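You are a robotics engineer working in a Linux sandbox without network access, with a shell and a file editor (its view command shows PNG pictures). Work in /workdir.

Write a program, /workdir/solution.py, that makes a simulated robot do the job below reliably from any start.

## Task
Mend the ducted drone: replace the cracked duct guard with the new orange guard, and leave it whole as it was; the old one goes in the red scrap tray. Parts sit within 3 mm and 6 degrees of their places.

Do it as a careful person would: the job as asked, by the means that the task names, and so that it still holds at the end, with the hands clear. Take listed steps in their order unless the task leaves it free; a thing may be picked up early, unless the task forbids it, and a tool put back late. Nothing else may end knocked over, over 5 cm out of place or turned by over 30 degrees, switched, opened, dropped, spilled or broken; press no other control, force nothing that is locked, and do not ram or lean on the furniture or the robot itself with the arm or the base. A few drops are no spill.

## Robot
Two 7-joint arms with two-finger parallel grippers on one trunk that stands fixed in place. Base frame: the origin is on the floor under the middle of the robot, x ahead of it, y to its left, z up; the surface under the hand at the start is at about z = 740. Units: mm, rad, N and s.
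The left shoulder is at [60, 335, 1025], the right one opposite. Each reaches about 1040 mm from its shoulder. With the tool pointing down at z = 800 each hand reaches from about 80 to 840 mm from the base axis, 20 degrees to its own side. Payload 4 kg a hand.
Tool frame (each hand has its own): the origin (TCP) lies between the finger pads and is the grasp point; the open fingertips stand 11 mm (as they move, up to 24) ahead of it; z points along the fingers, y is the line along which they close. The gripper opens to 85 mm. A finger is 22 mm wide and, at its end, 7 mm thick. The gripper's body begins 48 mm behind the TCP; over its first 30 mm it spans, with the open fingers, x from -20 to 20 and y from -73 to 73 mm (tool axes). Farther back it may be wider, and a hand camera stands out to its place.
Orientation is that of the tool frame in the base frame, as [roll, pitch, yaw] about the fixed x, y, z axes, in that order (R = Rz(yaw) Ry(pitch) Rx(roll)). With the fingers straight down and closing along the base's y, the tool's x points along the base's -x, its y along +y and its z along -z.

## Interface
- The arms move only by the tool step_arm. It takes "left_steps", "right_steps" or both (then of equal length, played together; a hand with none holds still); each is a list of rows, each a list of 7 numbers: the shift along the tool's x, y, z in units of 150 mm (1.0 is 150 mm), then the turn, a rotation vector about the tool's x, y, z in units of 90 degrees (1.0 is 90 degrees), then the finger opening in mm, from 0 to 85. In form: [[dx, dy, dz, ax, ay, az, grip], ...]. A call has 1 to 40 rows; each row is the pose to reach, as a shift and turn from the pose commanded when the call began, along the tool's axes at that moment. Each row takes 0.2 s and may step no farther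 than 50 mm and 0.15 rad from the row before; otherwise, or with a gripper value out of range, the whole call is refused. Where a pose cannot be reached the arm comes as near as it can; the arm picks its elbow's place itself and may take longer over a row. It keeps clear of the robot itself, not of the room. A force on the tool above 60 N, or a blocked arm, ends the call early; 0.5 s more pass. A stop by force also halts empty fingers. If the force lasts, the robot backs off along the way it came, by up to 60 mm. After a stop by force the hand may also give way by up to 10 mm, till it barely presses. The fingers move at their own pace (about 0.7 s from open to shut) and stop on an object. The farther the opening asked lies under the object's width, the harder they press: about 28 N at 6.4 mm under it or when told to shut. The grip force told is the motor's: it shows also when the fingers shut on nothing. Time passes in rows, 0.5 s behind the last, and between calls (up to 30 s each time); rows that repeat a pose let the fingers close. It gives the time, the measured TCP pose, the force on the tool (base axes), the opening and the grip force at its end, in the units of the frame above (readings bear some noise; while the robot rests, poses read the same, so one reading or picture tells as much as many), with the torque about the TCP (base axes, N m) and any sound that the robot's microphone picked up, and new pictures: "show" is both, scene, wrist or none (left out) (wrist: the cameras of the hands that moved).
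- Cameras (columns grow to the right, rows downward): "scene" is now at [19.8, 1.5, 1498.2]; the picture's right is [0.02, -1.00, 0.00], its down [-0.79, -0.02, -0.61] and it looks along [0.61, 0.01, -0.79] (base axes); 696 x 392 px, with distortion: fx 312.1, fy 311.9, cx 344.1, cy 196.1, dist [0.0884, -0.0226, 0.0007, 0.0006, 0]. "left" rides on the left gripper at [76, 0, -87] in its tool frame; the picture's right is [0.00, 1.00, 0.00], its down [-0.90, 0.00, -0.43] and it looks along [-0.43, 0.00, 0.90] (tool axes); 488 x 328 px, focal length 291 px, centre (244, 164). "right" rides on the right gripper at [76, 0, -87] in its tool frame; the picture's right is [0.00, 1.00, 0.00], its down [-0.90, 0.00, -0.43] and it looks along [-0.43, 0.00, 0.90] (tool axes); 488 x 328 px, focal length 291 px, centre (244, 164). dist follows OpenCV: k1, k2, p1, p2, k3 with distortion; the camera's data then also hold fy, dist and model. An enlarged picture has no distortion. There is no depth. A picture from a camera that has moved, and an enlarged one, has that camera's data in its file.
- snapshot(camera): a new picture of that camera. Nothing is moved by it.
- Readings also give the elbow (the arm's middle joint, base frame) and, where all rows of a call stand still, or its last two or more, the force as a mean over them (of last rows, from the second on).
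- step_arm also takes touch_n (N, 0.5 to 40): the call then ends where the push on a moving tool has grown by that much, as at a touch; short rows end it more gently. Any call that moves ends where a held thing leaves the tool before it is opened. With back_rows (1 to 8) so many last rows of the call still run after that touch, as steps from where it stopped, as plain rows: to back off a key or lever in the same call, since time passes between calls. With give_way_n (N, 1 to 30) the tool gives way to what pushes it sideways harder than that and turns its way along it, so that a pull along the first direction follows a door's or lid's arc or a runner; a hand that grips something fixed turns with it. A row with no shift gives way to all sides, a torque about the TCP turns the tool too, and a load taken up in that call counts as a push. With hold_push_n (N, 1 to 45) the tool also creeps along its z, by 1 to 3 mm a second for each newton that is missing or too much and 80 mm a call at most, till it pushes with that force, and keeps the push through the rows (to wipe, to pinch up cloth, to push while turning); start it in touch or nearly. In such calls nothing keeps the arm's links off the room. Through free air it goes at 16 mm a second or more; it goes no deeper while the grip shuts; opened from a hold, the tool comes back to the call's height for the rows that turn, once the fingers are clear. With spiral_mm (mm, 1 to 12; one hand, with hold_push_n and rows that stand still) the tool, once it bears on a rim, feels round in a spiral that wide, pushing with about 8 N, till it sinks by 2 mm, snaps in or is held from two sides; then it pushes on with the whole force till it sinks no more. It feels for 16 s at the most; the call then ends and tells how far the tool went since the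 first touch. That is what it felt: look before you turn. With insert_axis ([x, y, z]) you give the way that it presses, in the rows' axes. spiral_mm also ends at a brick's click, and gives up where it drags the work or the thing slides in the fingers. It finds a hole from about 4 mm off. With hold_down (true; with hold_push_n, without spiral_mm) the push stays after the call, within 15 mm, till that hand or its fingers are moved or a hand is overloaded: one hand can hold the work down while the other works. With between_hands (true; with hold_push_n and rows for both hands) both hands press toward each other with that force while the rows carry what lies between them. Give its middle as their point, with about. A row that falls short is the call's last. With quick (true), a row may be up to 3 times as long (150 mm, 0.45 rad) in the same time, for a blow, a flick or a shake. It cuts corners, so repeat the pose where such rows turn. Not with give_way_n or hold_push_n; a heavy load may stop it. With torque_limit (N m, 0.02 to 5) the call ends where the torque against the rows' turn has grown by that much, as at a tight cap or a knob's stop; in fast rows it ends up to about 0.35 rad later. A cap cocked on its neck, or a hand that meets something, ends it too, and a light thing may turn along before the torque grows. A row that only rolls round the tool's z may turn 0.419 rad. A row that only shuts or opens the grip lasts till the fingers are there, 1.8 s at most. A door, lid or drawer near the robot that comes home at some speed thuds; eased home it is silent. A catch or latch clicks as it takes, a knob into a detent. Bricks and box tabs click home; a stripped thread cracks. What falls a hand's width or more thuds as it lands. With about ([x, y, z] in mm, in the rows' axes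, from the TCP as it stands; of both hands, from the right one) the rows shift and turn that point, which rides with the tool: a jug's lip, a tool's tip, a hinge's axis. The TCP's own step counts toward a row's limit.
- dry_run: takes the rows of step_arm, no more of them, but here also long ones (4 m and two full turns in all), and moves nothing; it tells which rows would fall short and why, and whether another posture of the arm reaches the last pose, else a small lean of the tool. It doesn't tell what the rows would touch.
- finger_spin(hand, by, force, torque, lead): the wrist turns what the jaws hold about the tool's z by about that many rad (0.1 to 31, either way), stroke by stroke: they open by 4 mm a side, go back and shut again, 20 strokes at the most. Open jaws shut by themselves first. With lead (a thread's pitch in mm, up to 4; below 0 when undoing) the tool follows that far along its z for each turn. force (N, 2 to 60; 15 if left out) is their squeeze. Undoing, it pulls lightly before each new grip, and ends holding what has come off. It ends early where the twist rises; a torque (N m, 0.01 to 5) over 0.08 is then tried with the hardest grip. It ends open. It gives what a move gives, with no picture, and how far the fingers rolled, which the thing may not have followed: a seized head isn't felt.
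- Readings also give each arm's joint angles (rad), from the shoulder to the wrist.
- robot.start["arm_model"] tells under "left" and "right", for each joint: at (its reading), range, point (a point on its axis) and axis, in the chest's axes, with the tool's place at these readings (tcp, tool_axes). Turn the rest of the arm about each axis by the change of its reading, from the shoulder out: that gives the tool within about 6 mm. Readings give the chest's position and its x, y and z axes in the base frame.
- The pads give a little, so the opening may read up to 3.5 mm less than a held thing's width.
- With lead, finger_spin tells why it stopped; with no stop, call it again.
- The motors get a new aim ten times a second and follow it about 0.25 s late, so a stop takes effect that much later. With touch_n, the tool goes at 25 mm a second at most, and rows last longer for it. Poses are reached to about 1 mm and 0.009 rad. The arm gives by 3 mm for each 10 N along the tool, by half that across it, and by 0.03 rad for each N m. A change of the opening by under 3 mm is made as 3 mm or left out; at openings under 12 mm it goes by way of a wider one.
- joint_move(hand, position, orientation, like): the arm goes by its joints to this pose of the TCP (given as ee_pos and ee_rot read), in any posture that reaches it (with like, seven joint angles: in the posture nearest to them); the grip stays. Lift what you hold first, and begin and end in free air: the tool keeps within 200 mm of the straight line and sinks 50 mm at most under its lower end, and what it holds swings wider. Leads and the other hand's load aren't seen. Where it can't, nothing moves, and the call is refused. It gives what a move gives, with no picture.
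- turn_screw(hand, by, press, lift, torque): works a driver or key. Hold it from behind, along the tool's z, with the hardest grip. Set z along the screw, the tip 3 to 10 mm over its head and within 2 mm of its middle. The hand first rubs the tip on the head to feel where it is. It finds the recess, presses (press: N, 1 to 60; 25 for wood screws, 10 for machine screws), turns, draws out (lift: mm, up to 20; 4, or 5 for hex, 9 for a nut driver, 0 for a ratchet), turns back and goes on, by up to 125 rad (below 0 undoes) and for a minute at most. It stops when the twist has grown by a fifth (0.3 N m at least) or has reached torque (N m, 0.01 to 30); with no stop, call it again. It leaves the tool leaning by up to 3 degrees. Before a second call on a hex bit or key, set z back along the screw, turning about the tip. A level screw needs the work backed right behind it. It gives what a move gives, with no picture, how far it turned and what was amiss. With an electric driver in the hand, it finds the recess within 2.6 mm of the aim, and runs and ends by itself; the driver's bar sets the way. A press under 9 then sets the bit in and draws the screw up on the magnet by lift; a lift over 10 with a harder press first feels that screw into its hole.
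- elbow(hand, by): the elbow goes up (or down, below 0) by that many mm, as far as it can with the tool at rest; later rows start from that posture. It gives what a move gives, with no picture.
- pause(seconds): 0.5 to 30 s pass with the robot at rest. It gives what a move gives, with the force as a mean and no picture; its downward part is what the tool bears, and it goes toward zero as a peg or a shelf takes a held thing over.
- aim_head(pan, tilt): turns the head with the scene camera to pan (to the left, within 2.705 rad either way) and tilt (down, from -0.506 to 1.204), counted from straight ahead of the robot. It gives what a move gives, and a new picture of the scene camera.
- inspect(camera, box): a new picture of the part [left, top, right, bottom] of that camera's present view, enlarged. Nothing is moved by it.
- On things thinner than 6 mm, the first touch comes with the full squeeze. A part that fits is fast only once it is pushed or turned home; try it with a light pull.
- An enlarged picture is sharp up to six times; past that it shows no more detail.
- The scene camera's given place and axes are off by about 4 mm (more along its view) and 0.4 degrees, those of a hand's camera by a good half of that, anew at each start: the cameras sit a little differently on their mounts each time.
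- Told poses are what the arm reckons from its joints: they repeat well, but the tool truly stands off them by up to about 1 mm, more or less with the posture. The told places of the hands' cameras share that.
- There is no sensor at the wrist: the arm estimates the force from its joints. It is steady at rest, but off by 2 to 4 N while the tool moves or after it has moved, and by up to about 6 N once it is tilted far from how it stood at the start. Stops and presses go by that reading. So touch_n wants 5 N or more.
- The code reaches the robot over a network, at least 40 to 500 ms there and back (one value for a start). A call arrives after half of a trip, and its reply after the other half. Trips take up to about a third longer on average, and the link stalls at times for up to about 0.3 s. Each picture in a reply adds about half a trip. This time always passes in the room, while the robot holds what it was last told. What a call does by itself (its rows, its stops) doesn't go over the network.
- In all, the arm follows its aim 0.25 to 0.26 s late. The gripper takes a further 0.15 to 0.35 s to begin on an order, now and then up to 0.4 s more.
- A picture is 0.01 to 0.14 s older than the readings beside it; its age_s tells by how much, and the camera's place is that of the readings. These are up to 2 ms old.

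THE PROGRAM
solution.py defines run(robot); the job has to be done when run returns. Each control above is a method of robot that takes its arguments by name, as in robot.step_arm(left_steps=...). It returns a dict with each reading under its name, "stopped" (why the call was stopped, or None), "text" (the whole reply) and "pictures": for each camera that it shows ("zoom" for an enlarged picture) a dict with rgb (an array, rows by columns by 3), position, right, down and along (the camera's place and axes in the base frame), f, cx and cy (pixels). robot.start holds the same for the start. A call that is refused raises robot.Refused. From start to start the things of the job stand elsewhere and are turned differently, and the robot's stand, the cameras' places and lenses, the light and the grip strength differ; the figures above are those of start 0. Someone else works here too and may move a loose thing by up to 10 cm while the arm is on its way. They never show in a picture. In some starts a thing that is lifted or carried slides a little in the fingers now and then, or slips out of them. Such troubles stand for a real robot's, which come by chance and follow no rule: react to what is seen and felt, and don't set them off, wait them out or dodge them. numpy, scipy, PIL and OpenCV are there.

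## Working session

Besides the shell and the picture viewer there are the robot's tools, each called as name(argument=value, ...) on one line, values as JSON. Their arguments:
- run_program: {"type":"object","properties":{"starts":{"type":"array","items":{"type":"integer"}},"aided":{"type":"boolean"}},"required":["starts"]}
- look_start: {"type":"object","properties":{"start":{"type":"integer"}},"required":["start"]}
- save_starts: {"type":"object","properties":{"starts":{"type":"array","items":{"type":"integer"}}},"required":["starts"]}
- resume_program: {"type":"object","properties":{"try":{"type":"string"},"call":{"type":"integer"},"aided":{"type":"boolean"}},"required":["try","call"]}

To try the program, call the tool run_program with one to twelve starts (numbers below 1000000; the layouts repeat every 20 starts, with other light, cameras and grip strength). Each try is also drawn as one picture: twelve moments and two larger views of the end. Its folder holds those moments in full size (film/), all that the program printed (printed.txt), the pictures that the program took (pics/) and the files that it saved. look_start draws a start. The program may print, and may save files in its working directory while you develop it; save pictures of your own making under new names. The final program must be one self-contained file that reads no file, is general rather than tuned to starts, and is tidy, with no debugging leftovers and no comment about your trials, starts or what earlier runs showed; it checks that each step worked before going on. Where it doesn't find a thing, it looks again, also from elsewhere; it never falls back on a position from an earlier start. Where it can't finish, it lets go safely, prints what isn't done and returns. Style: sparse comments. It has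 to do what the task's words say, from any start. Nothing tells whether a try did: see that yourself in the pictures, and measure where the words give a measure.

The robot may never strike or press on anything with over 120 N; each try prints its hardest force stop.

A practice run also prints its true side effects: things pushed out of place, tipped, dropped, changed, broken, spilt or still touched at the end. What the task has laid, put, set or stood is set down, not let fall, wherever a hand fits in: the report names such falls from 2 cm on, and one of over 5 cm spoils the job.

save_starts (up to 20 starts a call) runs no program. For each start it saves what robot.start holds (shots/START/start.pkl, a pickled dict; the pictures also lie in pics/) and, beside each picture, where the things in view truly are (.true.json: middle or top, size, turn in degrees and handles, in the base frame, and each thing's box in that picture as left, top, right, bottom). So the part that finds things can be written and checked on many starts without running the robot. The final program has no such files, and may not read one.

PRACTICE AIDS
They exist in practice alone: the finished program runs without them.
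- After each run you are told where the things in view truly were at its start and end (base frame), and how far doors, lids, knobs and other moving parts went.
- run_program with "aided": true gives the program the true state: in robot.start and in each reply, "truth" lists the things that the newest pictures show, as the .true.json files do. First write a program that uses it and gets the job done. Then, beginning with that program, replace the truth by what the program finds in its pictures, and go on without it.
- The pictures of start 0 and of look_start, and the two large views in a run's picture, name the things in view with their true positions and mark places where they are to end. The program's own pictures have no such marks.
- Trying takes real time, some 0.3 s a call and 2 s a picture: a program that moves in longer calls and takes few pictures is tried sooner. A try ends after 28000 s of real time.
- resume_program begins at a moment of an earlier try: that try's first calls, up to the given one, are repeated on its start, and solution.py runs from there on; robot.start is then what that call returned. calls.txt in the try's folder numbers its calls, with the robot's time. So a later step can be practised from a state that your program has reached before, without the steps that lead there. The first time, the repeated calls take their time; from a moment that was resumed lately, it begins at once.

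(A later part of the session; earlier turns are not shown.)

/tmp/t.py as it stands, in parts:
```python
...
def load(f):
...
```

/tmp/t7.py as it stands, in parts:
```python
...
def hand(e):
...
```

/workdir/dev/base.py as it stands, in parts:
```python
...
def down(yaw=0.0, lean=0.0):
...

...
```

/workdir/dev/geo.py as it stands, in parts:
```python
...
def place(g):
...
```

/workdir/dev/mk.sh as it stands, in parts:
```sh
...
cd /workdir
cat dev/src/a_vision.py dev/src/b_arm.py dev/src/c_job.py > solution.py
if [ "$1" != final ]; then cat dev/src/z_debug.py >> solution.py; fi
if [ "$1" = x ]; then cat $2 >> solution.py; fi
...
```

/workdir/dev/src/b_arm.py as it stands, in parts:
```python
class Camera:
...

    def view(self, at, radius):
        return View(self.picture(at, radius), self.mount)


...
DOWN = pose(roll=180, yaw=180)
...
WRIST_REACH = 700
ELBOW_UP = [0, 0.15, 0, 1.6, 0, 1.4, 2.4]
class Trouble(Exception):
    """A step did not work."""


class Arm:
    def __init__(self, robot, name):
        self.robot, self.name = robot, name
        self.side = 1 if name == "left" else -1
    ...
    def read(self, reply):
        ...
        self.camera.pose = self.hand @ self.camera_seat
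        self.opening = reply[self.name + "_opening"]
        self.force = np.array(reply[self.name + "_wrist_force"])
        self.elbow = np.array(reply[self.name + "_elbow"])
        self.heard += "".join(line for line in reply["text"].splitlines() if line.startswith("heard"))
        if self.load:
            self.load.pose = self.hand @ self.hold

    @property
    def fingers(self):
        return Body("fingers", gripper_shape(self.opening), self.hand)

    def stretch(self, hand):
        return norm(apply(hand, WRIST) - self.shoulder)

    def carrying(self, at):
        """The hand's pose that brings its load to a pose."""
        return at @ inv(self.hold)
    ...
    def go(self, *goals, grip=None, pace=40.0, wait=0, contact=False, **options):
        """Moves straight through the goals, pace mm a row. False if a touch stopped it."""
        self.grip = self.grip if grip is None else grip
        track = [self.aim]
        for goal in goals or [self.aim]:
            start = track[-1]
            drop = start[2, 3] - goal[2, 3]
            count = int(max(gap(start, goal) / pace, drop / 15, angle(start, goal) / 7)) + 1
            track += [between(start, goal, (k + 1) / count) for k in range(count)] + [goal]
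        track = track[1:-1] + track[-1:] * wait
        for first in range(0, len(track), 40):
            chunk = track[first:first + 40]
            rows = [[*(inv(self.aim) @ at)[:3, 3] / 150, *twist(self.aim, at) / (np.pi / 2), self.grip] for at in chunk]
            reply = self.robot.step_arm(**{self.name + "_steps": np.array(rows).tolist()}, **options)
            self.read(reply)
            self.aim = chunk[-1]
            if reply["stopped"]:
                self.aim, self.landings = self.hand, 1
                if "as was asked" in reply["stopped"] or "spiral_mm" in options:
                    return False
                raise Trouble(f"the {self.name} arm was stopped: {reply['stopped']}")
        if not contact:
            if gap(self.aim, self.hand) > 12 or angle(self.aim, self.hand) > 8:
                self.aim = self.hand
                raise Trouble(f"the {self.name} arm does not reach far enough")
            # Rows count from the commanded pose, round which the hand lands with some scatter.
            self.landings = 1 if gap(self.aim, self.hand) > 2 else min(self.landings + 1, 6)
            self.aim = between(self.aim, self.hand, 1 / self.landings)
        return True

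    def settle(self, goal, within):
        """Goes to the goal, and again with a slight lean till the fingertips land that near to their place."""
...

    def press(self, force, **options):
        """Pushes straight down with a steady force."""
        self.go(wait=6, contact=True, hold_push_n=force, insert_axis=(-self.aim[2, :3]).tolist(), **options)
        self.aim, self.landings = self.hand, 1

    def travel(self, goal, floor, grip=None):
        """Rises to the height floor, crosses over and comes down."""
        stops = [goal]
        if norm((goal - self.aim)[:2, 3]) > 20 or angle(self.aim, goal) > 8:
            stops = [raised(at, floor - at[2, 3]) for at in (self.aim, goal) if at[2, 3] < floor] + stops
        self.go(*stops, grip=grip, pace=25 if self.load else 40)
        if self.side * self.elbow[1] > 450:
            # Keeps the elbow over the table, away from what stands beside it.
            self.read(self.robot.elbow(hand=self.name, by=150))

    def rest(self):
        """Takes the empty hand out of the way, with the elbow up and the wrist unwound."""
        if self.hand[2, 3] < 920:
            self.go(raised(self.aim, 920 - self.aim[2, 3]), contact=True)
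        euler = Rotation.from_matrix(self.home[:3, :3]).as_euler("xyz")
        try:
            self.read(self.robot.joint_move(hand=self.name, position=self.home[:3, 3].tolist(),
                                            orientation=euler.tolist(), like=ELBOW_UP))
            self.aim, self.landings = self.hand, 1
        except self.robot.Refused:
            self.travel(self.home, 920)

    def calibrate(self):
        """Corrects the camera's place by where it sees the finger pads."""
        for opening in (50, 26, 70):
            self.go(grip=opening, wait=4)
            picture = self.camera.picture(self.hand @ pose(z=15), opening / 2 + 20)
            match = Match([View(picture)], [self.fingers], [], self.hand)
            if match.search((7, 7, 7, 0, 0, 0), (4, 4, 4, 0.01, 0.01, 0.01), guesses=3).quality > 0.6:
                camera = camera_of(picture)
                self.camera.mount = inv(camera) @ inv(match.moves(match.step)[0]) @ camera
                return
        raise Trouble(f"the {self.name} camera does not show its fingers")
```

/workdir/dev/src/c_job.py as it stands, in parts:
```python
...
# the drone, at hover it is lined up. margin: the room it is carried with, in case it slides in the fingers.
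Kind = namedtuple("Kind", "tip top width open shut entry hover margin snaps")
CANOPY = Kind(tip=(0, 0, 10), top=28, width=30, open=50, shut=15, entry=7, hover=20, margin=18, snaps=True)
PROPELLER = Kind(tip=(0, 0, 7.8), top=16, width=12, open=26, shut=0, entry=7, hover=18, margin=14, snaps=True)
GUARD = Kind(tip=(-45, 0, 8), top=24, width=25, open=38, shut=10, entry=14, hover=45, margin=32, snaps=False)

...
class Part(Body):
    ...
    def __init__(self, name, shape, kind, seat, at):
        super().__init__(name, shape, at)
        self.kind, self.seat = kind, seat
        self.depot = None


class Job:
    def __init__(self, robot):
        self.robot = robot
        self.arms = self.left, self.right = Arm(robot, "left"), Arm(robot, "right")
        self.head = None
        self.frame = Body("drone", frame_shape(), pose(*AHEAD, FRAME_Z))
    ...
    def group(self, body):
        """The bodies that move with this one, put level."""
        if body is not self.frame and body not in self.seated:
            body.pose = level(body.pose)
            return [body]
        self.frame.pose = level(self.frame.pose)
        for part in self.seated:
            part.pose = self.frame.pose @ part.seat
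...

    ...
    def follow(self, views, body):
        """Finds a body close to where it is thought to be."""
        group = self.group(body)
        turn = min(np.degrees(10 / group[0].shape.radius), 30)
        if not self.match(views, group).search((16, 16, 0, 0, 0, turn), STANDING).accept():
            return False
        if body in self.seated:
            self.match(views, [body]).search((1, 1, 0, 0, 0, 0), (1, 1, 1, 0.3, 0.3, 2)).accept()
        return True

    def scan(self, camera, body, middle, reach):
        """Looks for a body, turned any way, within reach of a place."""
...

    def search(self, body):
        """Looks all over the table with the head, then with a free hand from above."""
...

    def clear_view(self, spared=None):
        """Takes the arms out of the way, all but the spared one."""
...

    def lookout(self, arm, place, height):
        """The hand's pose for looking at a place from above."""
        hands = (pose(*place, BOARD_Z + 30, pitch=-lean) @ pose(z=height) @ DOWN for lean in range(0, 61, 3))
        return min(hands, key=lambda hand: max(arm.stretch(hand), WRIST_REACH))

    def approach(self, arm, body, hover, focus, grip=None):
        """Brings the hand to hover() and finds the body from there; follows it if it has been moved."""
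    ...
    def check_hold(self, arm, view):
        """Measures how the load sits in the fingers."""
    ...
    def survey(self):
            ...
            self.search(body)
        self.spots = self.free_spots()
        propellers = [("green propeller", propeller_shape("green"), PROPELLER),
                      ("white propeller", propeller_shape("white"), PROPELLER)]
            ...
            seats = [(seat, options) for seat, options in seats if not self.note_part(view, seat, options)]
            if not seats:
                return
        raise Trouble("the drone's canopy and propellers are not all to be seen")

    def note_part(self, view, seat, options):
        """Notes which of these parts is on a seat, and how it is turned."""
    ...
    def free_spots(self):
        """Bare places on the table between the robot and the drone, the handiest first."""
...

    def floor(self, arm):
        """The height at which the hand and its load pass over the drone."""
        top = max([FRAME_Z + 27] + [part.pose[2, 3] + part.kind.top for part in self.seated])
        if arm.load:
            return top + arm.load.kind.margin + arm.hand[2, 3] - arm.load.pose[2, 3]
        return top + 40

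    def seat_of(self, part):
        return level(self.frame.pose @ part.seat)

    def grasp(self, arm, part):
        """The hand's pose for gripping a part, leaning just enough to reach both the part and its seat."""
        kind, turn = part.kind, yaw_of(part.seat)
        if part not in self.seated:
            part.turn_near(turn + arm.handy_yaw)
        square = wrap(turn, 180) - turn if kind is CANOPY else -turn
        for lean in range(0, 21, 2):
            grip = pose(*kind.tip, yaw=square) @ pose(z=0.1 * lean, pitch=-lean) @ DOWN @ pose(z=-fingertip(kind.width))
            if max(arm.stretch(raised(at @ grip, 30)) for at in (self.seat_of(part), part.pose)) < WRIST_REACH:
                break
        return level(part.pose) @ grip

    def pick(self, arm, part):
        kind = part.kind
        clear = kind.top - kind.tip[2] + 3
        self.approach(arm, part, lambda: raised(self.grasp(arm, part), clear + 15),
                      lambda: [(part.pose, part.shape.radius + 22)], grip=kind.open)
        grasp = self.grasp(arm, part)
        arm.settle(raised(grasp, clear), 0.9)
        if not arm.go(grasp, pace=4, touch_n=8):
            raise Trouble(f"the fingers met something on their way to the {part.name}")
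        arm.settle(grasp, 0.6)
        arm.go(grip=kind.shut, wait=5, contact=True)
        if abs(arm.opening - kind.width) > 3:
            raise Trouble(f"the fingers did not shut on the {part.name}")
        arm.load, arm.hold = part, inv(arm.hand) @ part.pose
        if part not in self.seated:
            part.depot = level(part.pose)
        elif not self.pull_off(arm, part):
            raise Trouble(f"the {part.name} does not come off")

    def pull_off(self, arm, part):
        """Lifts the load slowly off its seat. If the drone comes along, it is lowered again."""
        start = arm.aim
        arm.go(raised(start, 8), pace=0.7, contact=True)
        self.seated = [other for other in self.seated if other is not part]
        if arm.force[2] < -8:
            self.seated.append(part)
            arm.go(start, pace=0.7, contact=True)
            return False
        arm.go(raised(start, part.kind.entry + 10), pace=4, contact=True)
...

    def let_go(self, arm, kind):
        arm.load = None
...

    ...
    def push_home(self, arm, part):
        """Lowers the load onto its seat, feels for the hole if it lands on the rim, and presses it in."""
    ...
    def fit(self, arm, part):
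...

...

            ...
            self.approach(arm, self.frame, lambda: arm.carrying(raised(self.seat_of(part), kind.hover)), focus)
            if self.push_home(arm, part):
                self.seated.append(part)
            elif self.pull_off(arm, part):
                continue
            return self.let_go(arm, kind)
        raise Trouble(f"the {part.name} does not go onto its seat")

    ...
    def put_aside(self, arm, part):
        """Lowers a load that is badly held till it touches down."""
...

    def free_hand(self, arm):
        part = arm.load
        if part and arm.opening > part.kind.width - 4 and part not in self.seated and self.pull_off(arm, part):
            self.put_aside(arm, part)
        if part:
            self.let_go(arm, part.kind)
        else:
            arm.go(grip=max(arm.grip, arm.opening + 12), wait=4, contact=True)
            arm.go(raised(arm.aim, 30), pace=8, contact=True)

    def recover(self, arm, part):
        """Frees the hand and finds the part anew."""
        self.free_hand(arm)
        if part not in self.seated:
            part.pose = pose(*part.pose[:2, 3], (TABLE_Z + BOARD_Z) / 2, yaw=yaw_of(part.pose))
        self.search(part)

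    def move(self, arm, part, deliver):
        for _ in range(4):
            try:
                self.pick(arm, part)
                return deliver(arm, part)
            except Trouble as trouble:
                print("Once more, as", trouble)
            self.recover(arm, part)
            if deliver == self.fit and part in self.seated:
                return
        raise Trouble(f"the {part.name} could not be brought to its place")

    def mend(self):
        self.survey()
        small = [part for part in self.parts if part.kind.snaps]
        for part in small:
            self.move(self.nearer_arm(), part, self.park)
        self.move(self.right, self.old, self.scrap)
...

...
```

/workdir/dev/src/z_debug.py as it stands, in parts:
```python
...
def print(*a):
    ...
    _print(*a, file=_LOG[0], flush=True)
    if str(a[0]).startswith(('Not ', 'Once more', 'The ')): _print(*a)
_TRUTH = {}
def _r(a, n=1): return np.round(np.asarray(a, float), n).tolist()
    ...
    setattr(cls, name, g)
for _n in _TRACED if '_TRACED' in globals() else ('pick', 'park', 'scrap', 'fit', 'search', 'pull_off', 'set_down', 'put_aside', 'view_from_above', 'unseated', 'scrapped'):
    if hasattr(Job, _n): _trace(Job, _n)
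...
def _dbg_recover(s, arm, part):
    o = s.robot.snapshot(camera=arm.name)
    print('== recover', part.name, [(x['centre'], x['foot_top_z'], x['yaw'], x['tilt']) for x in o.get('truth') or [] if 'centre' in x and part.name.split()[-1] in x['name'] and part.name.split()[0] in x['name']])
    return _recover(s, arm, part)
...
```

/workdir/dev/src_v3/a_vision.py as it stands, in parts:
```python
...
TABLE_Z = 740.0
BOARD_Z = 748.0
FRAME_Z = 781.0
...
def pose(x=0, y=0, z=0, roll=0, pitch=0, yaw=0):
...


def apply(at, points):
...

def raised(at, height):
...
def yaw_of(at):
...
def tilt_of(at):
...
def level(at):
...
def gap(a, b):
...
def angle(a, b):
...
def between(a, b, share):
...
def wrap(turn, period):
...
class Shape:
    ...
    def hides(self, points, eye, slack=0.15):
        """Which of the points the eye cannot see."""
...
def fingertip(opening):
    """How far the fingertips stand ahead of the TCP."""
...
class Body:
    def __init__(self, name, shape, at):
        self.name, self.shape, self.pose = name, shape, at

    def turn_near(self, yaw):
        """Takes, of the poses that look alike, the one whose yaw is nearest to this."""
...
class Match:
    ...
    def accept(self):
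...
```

```bash
cd /workdir && python - <<'E'
def edit(p):
    global s, path
    path=p; s=open(p).read()
def sub(a,b,new):
    global s
    i=s.index(a); j=s.index(b,i) if b else len(s)
    s=s[:i]+new+s[j:]
def rep(a,b):
    global s
    assert a in s, a
    s=s.replace(a,b)
def save(): open(path,'w').write(s)

edit('dev/src/a_vision.py')
rep('''        self.name, self.shape, self.pose = name, shape, at
''','''        self.name, self.shape, self.pose = name, shape, at
        self.fallen = False
''')
save()

edit('dev/src/b_arm.py')
rep('''    def view(self, at, radius):''','''    def shift(self, by):
        self.mount = inv(self.pose) @ pose(*by) @ self.pose @ self.mount

    def view(self, at, radius):''')
rep('''    """A step did not work."""
''','''    """A step did not work."""


class OutOfReach(Trouble):
    pass
''')
rep('''                    return False
                raise Trouble(f"the {self.name} arm was stopped''','''                    return False
                if self.load and "left the tool" in reply["stopped"]:
                    lost, self.load = self.load, None
                    raise Trouble(f"the {lost.name} slipped out of the fingers")
                raise Trouble(f"the {self.name} arm was stopped''')
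rep('raise Trouble(f"the {self.name} arm does not reach far enough")','raise OutOfReach(f"the {self.name} arm does not reach far enough")')
sub('    def press(','    def calibrate(','''    def press(self, force, **options):
        """Pushes straight down with a steady force, then eases off."""
        self.go(wait=6, contact=True, hold_push_n=force, insert_axis=(-self.aim[2, :3]).tolist(), **options)
        for _ in range(3):
            if self.force[2] > 4.5:
                self.go(raised(self.aim, 0.55 * (self.force[2] - 2)), pace=4, contact=True)
        self.aim, self.landings = self.hand, 1

    def lift(self):
        """Lifts the load a little, slowly. If something heavy comes along, it is lowered again."""
        start = self.aim
        self.go(raised(start, 8), pace=0.7, contact=True)
        if self.force[2] < -8:
            self.go(start, pace=0.7, contact=True)
            return False
        self.go(raised(start, 22), pace=4, contact=True)
        return True

    def travel(self, goal, floor, grip=None):
        """Rises to the height floor, crosses over and comes down."""
        stops = [goal]
        if norm((goal - self.aim)[:2, 3]) > 20 or angle(self.aim, goal) > 8:
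            stops = [raised(at, floor - at[2, 3]) for at in (self.aim, goal) if at[2, 3] < floor] + stops
        try:
            self.go(*stops, grip=grip, pace=25 if self.load else 40)
        except OutOfReach:
            self.swing(raised(goal, max(floor + 60 - goal[2, 3], 0)), floor + 60)
            self.go(goal, pace=25)
        if self.side * self.elbow[1] > 450:
            # Keeps the elbow over the table, away from what stands beside it.
            self.read(self.robot.elbow(hand=self.name, by=150))

    def swing(self, goal, floor):
        """Rises to the height floor and goes on by the joints, to a posture with the elbow up."""
        if self.hand[2, 3] < floor:
            self.go(raised(self.aim, floor - self.aim[2, 3]), contact=True)
        euler = Rotation.from_matrix(goal[:3, :3]).as_euler("xyz")
        try:
            self.read(self.robot.joint_move(hand=self.name, position=goal[:3, 3].tolist(),
                                            orientation=euler.tolist(), like=ELBOW_UP))
            self.aim, self.landings = self.hand, 1
        except self.robot.Refused:
            self.go(goal)

    def rest(self):
        self.swing(self.home, 930)

''')
save()

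edit('dev/src/c_job.py')
rep('entry=14, hover=45, margin=32','entry=14, hover=30, margin=32')
rep('''        self.depot = None
''','''        self.depot = None

    @property
    def heights(self):
        """Its lowest and its highest point."""
        overhang = self.shape.radius * np.sin(np.radians(tilt_of(self.pose)))
        return self.pose[2, 3] - overhang, self.pose[2, 3] + self.kind.top + overhang
''')
rep('''        """The bodies that move with this one, put level."""
        if body is not self.frame and body not in self.seated:
            body.pose = level(body.pose)
''','''        """The bodies that move with this one, put level unless it has fallen."""
        if body is not self.frame and body not in self.seated:
            body.pose = body.pose if body.fallen else level(body.pose)
''')
rep('''        group = self.group(body)
        turn = min(''','''        group = self.group(body)
        if body.fallen:
            match = self.match(views, group, body.pose)
            return match.search((12, 12, 10, 12, 12, 12), (99, 99, 8, 10, 10, 99), guesses=3).accept()
        turn = min(''')
sub('    def search(self, body):','    def clear_view','''    def peer(self, body, place):
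        """Looks for a body with a free hand from above; a loose part may lie at any slant."""
        arm = min(self.arms, key=lambda arm: (arm.load is not None, -arm.side * place[1]))
        self.clear_view(arm)
        arm.travel(self.lookout(arm, place, 210), 930, grip=85)
        if body not in self.parts or body in self.seated:
            return self.scan(arm.camera, body, place, 90)
        known, body.pose = body.pose, pose(*place, FRAME_Z, yaw=yaw_of(body.pose))
        match = self.match([arm.camera.view(body.pose, 90 + body.shape.radius)], [body])
        match.search((100, 100, 42, 40, 40, body.shape.period / 2), [99] * 6, guesses=24)
        if not match.accept():
            body.pose = known
            return False
        body.fallen = True
        return True

    def search(self, body):
        """Looks round the place where a body was last, and all over the table."""
        last = self.group(body)[0].pose[:2, 3]
        tiles = sorted(itertools.product((330, 600), (-400, -130, 130, 400)), key=lambda tile: norm(tile - last))
        if body.fallen and self.peer(body, last):
            return
        self.clear_view()
        if not (any(self.scan(self.head, body, tile, 140) for tile in [last] + tiles)
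                or any(self.peer(body, last + way) for way in [(-30, 0), (0, 100), (0, -100), (-120, 0), (70, 0)])):
            raise Trouble(f"the {body.name} is not to be seen")

''')
rep('''@ pose(z=height) @ DOWN for lean in range(0, 61, 3))''','''@ above @ DOWN for lean in range(0, 61, 3))''')
rep('''        hands = (pose(*place''','''        above = pose(x=45 - 0.35 * height, z=height)
        hands = (pose(*place''')
rep('''        self.spots = self.free_spots()
''','''        self.spots, from_afar = self.free_spots(), self.frame.pose
''')
rep('''            if not seats:
                return
''','''            if not seats:
                if gap(self.frame.pose, from_afar) < 18:
                    self.head.shift((self.frame.pose - from_afar)[:3, 3])
                return
''')
sub('    def floor(self, arm)','    def seat_of','''    def floor(self, arm):
        """The height at which the hand and its load pass over everything."""
        top = max([FRAME_Z + 27] + [part.heights[1] for part in self.parts if part is not arm.load])
        if arm.load:
            return top + arm.load.kind.margin + arm.hand[2, 3] - arm.load.heights[0]
        return top + 40

''')
sub('    def grasp(self','    def let_go','''    def grasp(self, arm, part):
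        """The hand's pose for gripping a part, leaning just enough to reach both the part and its seat."""
        if part.fallen:
            return self.awkward_grasp(arm, part)
        turn = yaw_of(part.seat)
        if part not in self.seated:
            part.turn_near(turn + arm.handy_yaw)
        for lean in range(0, 21, 2):
            grip = part.grip(wrap(turn, 180) - turn if part.kind is CANOPY else -turn, lean)
            if max(arm.stretch(raised(at @ grip, 30)) for at in (self.seat_of(part), part.pose)) < WRIST_REACH:
                break
        return level(part.pose) @ grip

    def awkward_grasp(self, arm, part):
        """The grasp on a fallen part that keeps the hand most upright and the fingers off other things."""
        kind = part.kind
        tips = [(x, side * (kind.open / 2 + y), fingertip(kind.open))
                for x in range(-12, 13, 6) for y in (0, 2.5, 5, 7.5) for side in (1, -1)]
        others = [(body.shape, inv(body.pose)) for body in self.parts + [self.frame, self.tray]
                  if body is not part and gap(body.pose, part.pose) < body.shape.radius + part.shape.radius + 30]

        def cost(hand, lean):
            points, behind = apply(hand, tips), apply(hand, (0, 0, -500))
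            blocked = sum(shape.hides(apply(back, points), apply(back, behind)).sum() for shape, back in others)
            return (8 * blocked + abs(lean) + 3 * max(tilt_of(hand @ DOWN) - 22, 0) + 0.15 * angle(hand, arm.home)
                    + max(arm.stretch(raised(hand, 30)) - WRIST_REACH, 0) + 0.05 * angle(hand, arm.hand))

        grasps = [(part.pose @ pose(yaw=turn) @ part.grip(0, lean), lean)
                  for turn in range(0, 360, kind.grips) for lean in range(-24, 25, 6)]
        return min(grasps, key=lambda grasp: cost(*grasp))[0]

    def pick(self, arm, part):
        kind = part.kind
        clear = kind.top - kind.tip[2] + 3

        def short_of(grasp, distance):
            return pose(*distance * part.pose[:3, 2]) @ grasp

        self.approach(arm, part, lambda: short_of(self.grasp(arm, part), clear + 15),
                      lambda: [(part.pose, part.shape.radius + 22)], grip=kind.open)
        grasp = self.grasp(arm, part)
        arm.settle(short_of(grasp, clear), 0.9)
        if not arm.go(grasp, pace=4, touch_n=8):
            raise Trouble(f"the fingers met something on their way to the {part.name}")
        arm.settle(grasp, 0.6)
        arm.go(grip=kind.shut, wait=5, contact=True)
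        if abs(arm.opening - kind.width) > 3:
            raise Trouble(f"the fingers did not shut on the {part.name}")
        arm.load, arm.hold = part, inv(arm.hand) @ part.pose
        if part in self.seated:
            self.seated.remove(part)
            if not arm.lift():
                self.seated.append(part)
                raise Trouble(f"the {part.name} does not come off")
        elif part.fallen:
            if not arm.lift():
                self.let_go(arm, kind)
                raise Trouble(f"the {part.name} is caught")
            part.fallen = False
            self.check_hold(arm, arm.camera.view(part.pose, part.shape.radius + 10))
        else:
            part.depot = level(part.pose)

''')
rep('''Kind = namedtuple("Kind", "tip top width open shut entry hover margin snaps")''','''Kind = namedtuple("Kind", "tip top width open shut grips entry hover margin snaps")''')
rep('shut=15, entry','shut=15, grips=180, entry'); rep('shut=0, entry','shut=0, grips=20, entry'); rep('shut=10, entry','shut=10, grips=90, entry')
rep('''    @property
    def heights(self):''','''    def grip(self, turn, lean):
        """The pose of a hand that holds it, in its own frame."""
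        tip = pose(*self.kind.tip, yaw=turn) @ pose(z=0.1 * abs(lean), pitch=-lean)
        return tip @ DOWN @ pose(z=-fingertip(self.kind.width))

    @property
    def heights(self):''')
rep('''            if self.push_home(arm, part):
                self.seated.append(part)
            elif self.pull_off(arm, part):
                continue
            return self.let_go(arm, kind)
''','''            if self.push_home(arm, part) or not arm.lift():
                self.seated.append(part)
                return self.let_go(arm, kind)
''')
sub('    def free_hand','    def mend','''    def free_hand(self, arm):
        part = arm.load
        if not part:
            arm.go(grip=min(max(arm.grip, arm.opening + 12), 85), wait=4, contact=True)
            arm.go(arm.aim @ pose(z=-30), pace=8, contact=True)
            return
        if arm.opening > part.kind.width - 4 and part not in self.seated:
            if arm.lift():
                self.put_aside(arm, part)
            elif gap(part.pose, self.seat_of(part)) < 8:
                self.seated.append(part)
        self.let_go(arm, part.kind)

    def recover(self, arm, part):
        """Frees the hand and finds the part anew."""
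        self.free_hand(arm)
        if part not in self.seated:
            part.pose, part.fallen = pose(*part.pose[:2, 3], (TABLE_Z + BOARD_Z) / 2, yaw=yaw_of(part.pose)), True
        self.search(part)

    def move(self, arm, part, deliver):
        for attempt in range(7):
            try:
                if attempt:
                    self.recover(arm, part)
                if part not in self.seated or deliver != self.fit:
                    self.pick(arm, part)
                    deliver(arm, part)
                return
            except Trouble as trouble:
                print("Once more, as", trouble)
        raise Trouble(f"the {part.name} could not be brought to its place")

''')
save()
edit('dev/src/z_debug.py')
rep("'pull_off', ","'peer', ")
rep('''    o = s.robot.snapshot(camera=arm.name)
''','''    o = s.robot.snapshot(camera='scene'); o = dict(truth=(o.get('truth') or []) + (s.robot.snapshot(camera=arm.name).get('truth') or []))
''')
save()
E
cat > /tmp/drop.py <<'E'

# ---- drop injection
_rng = np.random.default_rng(int(abs(hash(tuple(np.round(Rotation.identity().as_quat()))))) % 1000)
_DROP = dict(p=0.45, left={}, rng=None)
_travel = Arm.travel
def _drop_travel(s, goal, floor, grip=None):
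    if _DROP['rng'] is None: _DROP['rng'] = np.random.default_rng(int(abs(s.robot.start['left_ee_pos'][0] * 10 + s.robot.start['pictures']['scene']['f'] * 1000)))
    rng = _DROP['rng']; part = s.load
    if part and norm((goal - s.aim)[:2, 3]) > 100:
        key = (id(part), _JOB[0].new in _JOB[0].seated)
        if key not in _DROP['left']:
            _DROP['left'][key] = 1
            if rng.random() < (0.9 if part.kind is GUARD else _DROP['p']):
                a, b = raised(s.aim, max(floor - s.aim[2, 3], 0)), raised(goal, floor - goal[2, 3])
                f = rng.uniform(0.02, 0.7)
                if gap(a, _JOB[0].frame.pose) > gap(b, _JOB[0].frame.pose): f = 1 - f
                s.go(a, between(a, b, f), pace=25)
                g = s.grip; at = part.pose
                s.load = None
                s.go(grip=part.kind.width + 8, wait=3, contact=True)
                s.go(grip=g, wait=3, contact=True)
                print('DROP', part.name, 'f=%.2f' % f, _r((inv(_JOB[0].frame.pose) @ at)[:3, 3], 0))
                raise Trouble('drop ' + part.name)
    return _travel(s, goal, floor, grip)
Arm.travel = _drop_travel
_JOB = []
_jinit = Job.__init__
def _drop_init(s, robot): _JOB.append(s); _jinit(s, robot)
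Job.__init__ = _drop_init
E
sed -i "s/if str(a\[0\]).startswith(('Not ', 'Once more', 'The ')): _print(\*a)/if str(a[0]).startswith(('Not ', 'The ')): _print(str(a[0])[:90])/" dev/src/z_debug.py
dev/mk.sh x /tmp/drop.py
```

```text
1282 solution.py
```

run_program(starts=[40,42,43,45,46,51,55,57], aided=true)

```text
start 40: the program ran to its end; ended at 215 s after 101 calls; force stops 0; side effects: none; picture: runs/020_start40/film.png
truly, at the start (base frame, mm): orange guard middle [664.0, 227.0, 760.0], turned -121.0 degrees; green propeller middle [615.0, -62.0, 803.0], turned -90.0 degrees; white propeller middle [615.0, 28.0, 803.0], turned -90.0 degrees; green propeller middle [525.0, 28.0, 803.0], turned -90.0 degrees; white propeller middle [525.0, -62.0, 803.0], turned -90.0 degrees; blue camera canopy middle [570.0, -10.0, 815.0], turned -90.0 degrees; cracked duct guard middle [570.0, -10.0, 793.0], turned -90.0 degrees; red scrap tray top [575.0, -260.0, 752.0], turned -90.0 degrees; red scrap tray middle [575.0, -260.0, 759.0], turned -90.0 degrees; ducted drone middle [570.0, -10.0, 778.0], turned -90.0 degrees; beige repair board middle [605.0, -10.0, 744.0], turned -90.0 degrees
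truly, at the end (base frame, mm): orange guard middle [664.0, 227.0, 760.0], turned -121.0 degrees; green propeller middle [616.0, -62.0, 803.0], turned -90.0 degrees; white propeller middle [616.0, 28.0, 803.0], turned -90.0 degrees; green propeller middle [526.0, 28.0, 803.0], turned -90.0 degrees; white propeller middle [532.0, -53.0, 804.0], turned 17.0 degrees; blue camera canopy middle [384.0, 56.0, 759.0], turned -67.0 degrees; cracked duct guard middle [570.0, -10.0, 793.0], turned -90.0 degrees; red scrap tray top [575.0, -260.0, 752.0], turned -90.0 degrees; red scrap tray middle [575.0, -260.0, 759.0], turned -90.0 degrees; green swab tube middle [425.0, 705.0, 780.0], turned -90.0 degrees
Not done, as the canopy could not be brought to its place. Still to do: put the cracked gu

start 42: the program ran to its end; ended at 730 s after 344 calls; force stops 0; side effects: d body was pushed out of place; picture: runs/020_start42/film.png
truly, at the start (base frame, mm): orange guard middle [590.0, 238.0, 760.0], turned 159.0 degrees; green propeller middle [715.0, -112.0, 803.0], turned -90.0 degrees; white propeller middle [715.0, -22.0, 803.0], turned -90.0 degrees; green propeller middle [625.0, -22.0, 803.0], turned -90.0 degrees; white propeller middle [625.0, -112.0, 803.0], turned -90.0 degrees; blue camera canopy middle [670.0, -60.0, 815.0], turned -90.0 degrees; cracked duct guard middle [670.0, -60.0, 793.0], turned -90.0 degrees; red scrap tray top [675.0, -310.0, 752.0], turned -90.0 degrees; ducted drone middle [670.0, -60.0, 778.0], turned -90.0 degrees; beige repair board middle [705.0, -60.0, 744.0], turned -90.0 degrees; red scrap tray middle [675.0, -310.0, 759.0], turned -90.0 degrees
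truly, at the end (base frame, mm): orange guard middle [590.0, 238.0, 760.0], turned 159.0 degrees; green propeller middle [487.0, -24.0, 748.0], turned -90.0 degrees; white propeller middle [853.0, -102.0, 763.0], turned 93.0 degrees; green propeller middle [598.0, -52.0, 754.0], turned 85.0 degrees; white propeller middle [487.0, -164.0, 748.0], turned -89.0 degrees; blue camera canopy middle [487.0, -87.0, 754.0], turned -89.0 degrees; cracked duct guard middle [801.0, -136.0, 806.0], turned -82.0 degrees; red scrap tray top [675.0, -310.0, 752.0], turned -90.0 degrees; green swab tube middle [525.0, 655.0, 780.0], turned -90.0 degrees; red scrap tray middle [675.0, -310.0, 759.0], turned -90.0 degrees; blue spray bottle middle [525.0, 720.0, 787.0], turned -90.0 degrees
Not done, as the green propeller could not be brought to its place. Still to do: put the c

start 43: the program ran to its end; ended at 358 s after 208 calls; force stops 0; side effects: none; picture: runs/020_start43/film.png
truly, at the start (base frame, mm): orange guard middle [465.0, 342.0, 760.0], turned -153.0 degrees; green propeller middle [615.0, 38.0, 803.0], turned -90.0 degrees; white propeller middle [615.0, 128.0, 803.0], turned -90.0 degrees; green propeller middle [525.0, 128.0, 803.0], turned -90.0 degrees; white propeller middle [525.0, 38.0, 803.0], turned -90.0 degrees; blue camera canopy middle [570.0, 90.0, 815.0], turned -90.0 degrees; cracked duct guard middle [570.0, 90.0, 793.0], turned -90.0 degrees; red scrap tray top [575.0, -160.0, 752.0], turned -90.0 degrees; red scrap tray middle [575.0, -160.0, 759.0], turned -90.0 degrees; ducted drone middle [570.0, 90.0, 778.0], turned -90.0 degrees; beige repair board middle [605.0, 90.0, 744.0], turned -90.0 degrees
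truly, at the end (base frame, mm): orange guard middle [465.0, 342.0, 760.0], turned -153.0 degrees; green propeller middle [615.0, 39.0, 803.0], turned -90.0 degrees; white propeller middle [615.0, 129.0, 803.0], turned -90.0 degrees; green propeller middle [542.0, 130.0, 788.0], turned -119.0 degrees; white propeller middle [377.0, 41.0, 748.0], turned -91.0 degrees; blue camera canopy middle [374.0, 119.0, 754.0], turned 91.0 degrees; cracked duct guard middle [570.0, 91.0, 793.0], turned -90.0 degrees; red scrap tray top [575.0, -160.0, 752.0], turned -90.0 degrees; red scrap tray middle [575.0, -160.0, 759.0], turned -90.0 degrees; ducted drone middle [570.0, 90.0, 778.0], turned -90.0 degrees; beige repair board middle [605.0, 90.0, 744.0], turned -90.0 degrees
Not done, as the green propeller could not be brought to its place. Still to do: put the c

start 45: the program ran to its end; ended at 246 s after 102 calls; force stops 0; side effects: none; picture: runs/020_start45/film.png
truly, at the start (base frame, mm): orange guard middle [591.0, 230.0, 760.0], turned -49.0 degrees; green propeller middle [715.0, -62.0, 803.0], turned -90.0 degrees; white propeller middle [715.0, 28.0, 803.0], turned -90.0 degrees; green propeller middle [625.0, 28.0, 803.0], turned -90.0 degrees; white propeller middle [625.0, -62.0, 803.0], turned -90.0 degrees; blue camera canopy middle [670.0, -10.0, 815.0], turned -90.0 degrees; cracked duct guard middle [670.0, -10.0, 793.0], turned -90.0 degrees; red scrap tray top [675.0, -260.0, 752.0], turned -90.0 degrees; red scrap tray middle [675.0, -260.0, 759.0], turned -90.0 degrees; ducted drone middle [670.0, -10.0, 778.0], turned -90.0 degrees; beige repair board middle [705.0, -10.0, 744.0], turned -90.0 degrees
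truly, at the end (base frame, mm): orange guard middle [591.0, 230.0, 760.0], turned -49.0 degrees; green propeller middle [715.0, -61.0, 803.0], turned -90.0 degrees; white propeller middle [715.0, 29.0, 803.0], turned -90.0 degrees; green propeller middle [625.0, 29.0, 803.0], turned -90.0 degrees; white propeller middle [625.0, -61.0, 803.0], turned -90.0 degrees; blue camera canopy middle [481.0, 25.0, 759.0], turned -162.0 degrees; cracked duct guard middle [670.0, -10.0, 793.0], turned -90.0 degrees; red scrap tray top [675.0, -260.0, 752.0], turned -90.0 degrees; red scrap tray middle [675.0, -260.0, 759.0], turned -90.0 degrees; green swab tube middle [525.0, 705.0, 780.0], turned -90.0 degrees
Not done, as the canopy could not be brought to its place. Still to do: put the cracked gu

start 46: the program ran to its end; ended at 621 s after 304 calls; force stops 0; side effects: none; picture: runs/020_start46/film.png
truly, at the start (base frame, mm): orange guard middle [591.0, 291.0, 760.0], turned 137.0 degrees; green propeller middle [615.0, -12.0, 803.0], turned -90.0 degrees; white propeller middle [615.0, 78.0, 803.0], turned -90.0 degrees; green propeller middle [525.0, 78.0, 803.0], turned -90.0 degrees; white propeller middle [525.0, -12.0, 803.0], turned -90.0 degrees; blue camera canopy middle [570.0, 40.0, 815.0], turned -90.0 degrees; cracked duct guard middle [570.0, 40.0, 793.0], turned -90.0 degrees; red scrap tray top [575.0, -210.0, 752.0], turned -90.0 degrees; red scrap tray middle [575.0, -210.0, 759.0], turned -90.0 degrees; ducted drone middle [570.0, 40.0, 778.0], turned -90.0 degrees; beige repair board middle [605.0, 40.0, 744.0], turned -90.0 degrees
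truly, at the end (base frame, mm): orange guard middle [591.0, 291.0, 760.0], turned 137.0 degrees; green propeller middle [603.0, -68.0, 756.0], turned 66.0 degrees; white propeller middle [593.0, 97.0, 774.0], turned 139.0 degrees; green propeller middle [392.0, 138.0, 748.0], turned -91.0 degrees; white propeller middle [393.0, -1.0, 748.0], turned -90.0 degrees; blue camera canopy middle [392.0, 75.0, 754.0], turned -90.0 degrees; cracked duct guard middle [534.0, -5.0, 794.0], turned -149.0 degrees; red scrap tray top [576.0, -210.0, 752.0], turned -90.0 degrees; red scrap tray middle [576.0, -210.0, 759.0], turned -90.0 degrees; green swab tube middle [425.0, 755.0, 780.0], turned -90.0 degrees
Not done, as the green propeller could not be brought to its place. Still to do: put the c

start 51: the program ran to its end; ended at 672 s after 371 calls; force stops 0; side effects: none; picture: runs/020_start51/film.png
truly, at the start (base frame, mm): orange guard middle [564.0, 201.0, 760.0], turned -143.0 degrees; green propeller middle [665.0, -112.0, 803.0], turned -90.0 degrees; white propeller middle [665.0, -22.0, 803.0], turned -90.0 degrees; green propeller middle [575.0, -22.0, 803.0], turned -90.0 degrees; white propeller middle [575.0, -112.0, 803.0], turned -90.0 degrees; blue camera canopy middle [620.0, -60.0, 815.0], turned -90.0 degrees; cracked duct guard middle [620.0, -60.0, 793.0], turned -90.0 degrees; red scrap tray top [625.0, -310.0, 752.0], turned -90.0 degrees; red scrap tray middle [625.0, -310.0, 759.0], turned -90.0 degrees; ducted drone middle [620.0, -60.0, 778.0], turned -90.0 degrees; beige repair board middle [655.0, -60.0, 744.0], turned -90.0 degrees
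truly, at the end (base frame, mm): orange guard middle [621.0, -60.0, 793.0], turned 180.0 degrees; green propeller middle [660.0, -101.0, 803.0], turned 150.0 degrees; white propeller middle [666.0, -21.0, 803.0], turned -90.0 degrees; green propeller middle [576.0, -21.0, 803.0], turned -90.0 degrees; white propeller middle [576.0, -111.0, 803.0], turned -90.0 degrees; blue camera canopy middle [621.0, -60.0, 815.0], turned -90.0 degrees; cracked duct guard middle [626.0, -310.0, 764.0], turned 0.0 degrees; red scrap tray top [625.0, -310.0, 752.0], turned -90.0 degrees; red scrap tray middle [625.0, -310.0, 759.0], turned -90.0 degrees; green swab tube middle [475.0, 655.0, 780.0], turned -90.0 degrees; blue spray bottle middle [475.0, 720.0, 787.0], turned -90.0 degrees

start 55: the program ran to its end; ended at 336 s after 168 calls; force stops 0; side effects: none; picture: runs/020_start55/film.png
truly, at the start (base frame, mm): orange guard middle [603.0, 81.0, 760.0], turned -158.0 degrees; green propeller middle [665.0, -162.0, 803.0], turned -90.0 degrees; white propeller middle [665.0, -72.0, 803.0], turned -90.0 degrees; green propeller middle [575.0, -72.0, 803.0], turned -90.0 degrees; white propeller middle [575.0, -162.0, 803.0], turned -90.0 degrees; blue camera canopy middle [620.0, -110.0, 815.0], turned -90.0 degrees; cracked duct guard middle [620.0, -110.0, 793.0], turned -90.0 degrees; red scrap tray top [625.0, -360.0, 752.0], turned -90.0 degrees; red scrap tray middle [625.0, -360.0, 759.0], turned -90.0 degrees; ducted drone middle [620.0, -110.0, 778.0], turned -90.0 degrees; beige repair board middle [655.0, -110.0, 744.0], turned -90.0 degrees
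truly, at the end (base frame, mm): orange guard middle [603.0, 81.0, 760.0], turned -158.0 degrees; green propeller middle [665.0, -162.0, 803.0], turned -90.0 degrees; green propeller middle [444.0, -72.0, 748.0], turned -36.0 degrees; white propeller middle [436.0, -206.0, 748.0], turned 150.0 degrees; blue camera canopy middle [441.0, -138.0, 754.0], turned -89.0 degrees; cracked duct guard middle [620.0, -109.0, 793.0], turned -90.0 degrees; red scrap tray top [625.0, -360.0, 752.0], turned -90.0 degrees; ducted drone middle [620.0, -110.0, 778.0], turned -90.0 degrees; beige repair board middle [655.0, -110.0, 744.0], turned -90.0 degrees; green swab tube middle [475.0, 605.0, 780.0], turned -90.0 degrees; red scrap tray middle [625.0, -360.0, 759.0], turned -90.0 degrees; blue spray bottle middle [475.0, 670.0, 787.0], turned -90.0 degrees
Not done, as the green propeller could not be brought to its place. Still to do: put the c
The right hand is not clear, as the right arm was stopped: stopped in row 3 (right hand):

start 57: the program ran to its end; ended at 452 s after 286 calls; force stops 0; side effects: none; picture: runs/020_start57/film.png
truly, at the start (base frame, mm): orange guard middle [592.0, 240.0, 760.0], turned -4.0 degrees; green propeller middle [665.0, -12.0, 803.0], turned -90.0 degrees; white propeller middle [665.0, 78.0, 803.0], turned -90.0 degrees; green propeller middle [575.0, 78.0, 803.0], turned -90.0 degrees; white propeller middle [575.0, -12.0, 803.0], turned -90.0 degrees; blue camera canopy middle [620.0, 40.0, 815.0], turned -90.0 degrees; cracked duct guard middle [620.0, 40.0, 793.0], turned -90.0 degrees; red scrap tray top [625.0, -210.0, 752.0], turned -90.0 degrees; ducted drone middle [620.0, 40.0, 778.0], turned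 -90.0 degrees; red scrap tray middle [625.0, -210.0, 759.0], turned -90.0 degrees; beige repair board middle [655.0, 40.0, 744.0], turned -90.0 degrees
truly, at the end (base frame, mm): orange guard middle [621.0, 40.0, 793.0], turned 0.0 degrees; green propeller middle [666.0, -12.0, 803.0], turned -90.0 degrees; white propeller middle [666.0, 78.0, 803.0], turned -90.0 degrees; green propeller middle [576.0, 78.0, 803.0], turned -90.0 degrees; white propeller middle [576.0, -12.0, 803.0], turned -90.0 degrees; blue camera canopy middle [621.0, 40.0, 815.0], turned -89.0 degrees; cracked duct guard middle [627.0, -210.0, 764.0], turned -90.0 degrees; red scrap tray top [625.0, -210.0, 752.0], turned -90.0 degrees; red scrap tray middle [625.0, -210.0, 759.0], turned -90.0 degrees; green swab tube middle [475.0, 755.0, 780.0], turned -90.0 degrees
```

```bash
cd /workdir && cat > dev/drops.py <<'E'
import sys,re,glob
for f in sorted(glob.glob('runs/%s_*/log.txt'%sys.argv[1])):
    print('---',f.split('/')[1])
    L=open(f).read().split('\n'); last=None
    for i,l in enumerate(L):
        if l.startswith('DROP'): print(' ',l)
        elif l.startswith('Once more') and 'as drop' not in l: print('     !',l[14:90])
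        elif l.startswith('== recover'):
            t=eval(l[l.index('['):]); t=sorted({(tuple(int(v) for v in c),int(y),int(k)) for c,z,y,k in t})
            t=[x for x in t if x[2]>0 or x[0][2] not in (803,)] or t
            if t!=last: print('     ',t)
            last=t
E
python dev/drops.py 020
```

```text
--- 020_start40
  DROP canopy f=0.30 [-56.0, -9.0, 49.0]
      [((514, -18, 819), -90, 0)]
     ! the right arm does not reach far enough
     ! the right arm was stopped: stopped in row 3 (right hand): the held thing lef
      [((502, -12, 819), -83, 0)]
     ! the right arm was stopped: stopped in row 1 (right hand): the held thing lef
      [((384, 56, 759), -67, 108)]
     ! the right arm was stopped: stopped in row 3 (right hand): the held thing lef
     ! the right arm was stopped: stopped in row 3 (right hand): the held thing lef
     ! the right arm was stopped: stopped in row 3 (right hand): the held thing lef
--- 020_start42
     ! the white propeller slipped out of the fingers
      [((487, -162, 748), -102, 0)]
  DROP green propeller f=0.06 [-54.0, 44.0, 44.0]
      [((604, -38, 766), 155, 97)]
     ! the right arm does not reach far enough
     ! the right arm does not reach far enough
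     ! the right arm was stopped: stopped in row 2 (right hand): the held thing lef
      [((605, -39, 766), 154, 98)]
     ! the right arm does not reach far enough
      [((607, -41, 765), 152, 99), ((607, -40, 765), 152, 99)]
     ! the green propeller is not to be seen
      [((487, -24, 748), -90, 0), ((598, -52, 754), 85, 137)]
     ! the green propeller is not to be seen
     ! the green propeller is not to be seen
     ! the green propeller is not to be seen
     ! the green propeller is not to be seen
     ! the green propeller is not to be seen
     ! the green propeller is not to be seen
--- 020_start43
  DROP canopy f=0.31 [-60.0, 9.0, 48.0]
      [((510, 99, 819), -87, 0)]
     ! the canopy is no longer well held
      [((377, 119, 780), 89, 6)]
  DROP white propeller f=0.67 [-144.0, -43.0, 44.0]
      [((415, 37, 748), -94, 0)]
     ! the fingers did not shut on the green propeller
      [((542, 130, 788), -119, 127)]
     ! the fingers did not shut on the green propeller
     ! the fingers did not shut on the green propeller
     ! the fingers did not shut on the green propeller
     ! the fingers did not shut on the green propeller
     ! the fingers did not shut on the green propeller
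     ! the fingers did not shut on the green propeller
--- 020_start45
  DROP canopy f=0.65 [-126.0, -21.0, 49.0]
      [((481, 25, 759), -162, 108)]
     ! the right arm was stopped: stopped in row 3 (right hand): the held thing lef
     ! the right arm was stopped: stopped in row 23 (right hand): the arm was block
     ! the right arm was stopped: stopped in row 3 (right hand): the held thing lef
     ! the right arm was stopped: stopped in row 3 (right hand): the held thing lef
     ! the right arm does not reach far enough
     ! the right arm was stopped: stopped in row 3 (right hand): the held thing lef
--- 020_start46
  DROP green propeller f=0.44 [-102.0, 71.0, 45.0]
      [((467, 105, 756), -90, 0)]
     ! the fingers met something on their way to the green propeller
      [((468, 105, 756), -90, 0), ((603, -68, 756), 66, 0)]
     ! the fingers met something on their way to the green propeller
     ! the green propeller is not to be seen
      [((392, 138, 748), -91, 0), ((603, -68, 756), 66, 0)]
     ! the green propeller is not to be seen
     ! the green propeller is not to be seen
     ! the green propeller is not to be seen
     ! the green propeller is not to be seen
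     ! the green propeller is not to be seen
     ! the green propeller is not to be seen
--- 020_start51
  DROP green propeller f=0.46 [-59.0, 29.0, 45.0]
      [((440, -29, 748), -90, 0), ((572, -33, 801), -104, 37)]
  DROP white propeller f=0.08 [26.0, 27.0, 42.0]
      [((440, -169, 748), -90, 0), ((651, -37, 811), -88, 18)]
  DROP cracked guard f=0.08 [1.0, -20.0, 61.0]
      [((616, -87, 805), -92, 20)]
  DROP orange guard f=0.48 [-27.0, 137.0, 61.0]
      [((591, 68, 779), -155, 12)]
  DROP green propeller f=0.78 [-4.0, -10.0, 45.0]
      [((440, -29, 748), -90, 0), ((612, -67, 810), 143, 8)]
  DROP canopy f=0.46 [-96.0, -18.0, 48.0]
      [((522, -78, 762), -81, 0)]
--- 020_start55
  DROP white propeller f=0.47 [-107.0, -69.0, 44.0]
      [((530, -190, 756), -130, 0)]
  DROP green propeller f=0.27 [-81.0, 43.0, 45.0]
      [((493, -88, 748), -36, 180)]
     ! the right arm was stopped: stopped in row 5 (right hand): the held thing lef
      [((491, -87, 749), -33, 158)]
     ! the right arm was stopped: stopped in row 3 (right hand): the held thing lef
      [((494, -84, 748), -30, 180)]
     ! the right arm was stopped: stopped in row 6 (right hand): the held thing lef
      [((493, -84, 749), -29, 159)]
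     ! the right arm was stopped: stopped in row 4 (right hand): the held thing lef
      [((496, -83, 749), -28, 156)]
     ! the right arm was stopped: stopped in row 4 (right hand): the held thing lef
      [((437, -70, 748), -28, 180)]
     ! the fingers did not shut on the green propeller
--- 020_start57
  DROP cracked guard f=0.34 [1.0, -83.0, 59.0]
      [((620, -51, 789), -90, 7)]
  DROP orange guard f=0.85 [-4.0, 30.0, 58.0]
      [((616, 71, 807), -3, 19)]
  DROP canopy f=0.81 [-36.0, 7.0, 49.0]
      [((587, 47, 819), -88, 0)]
```

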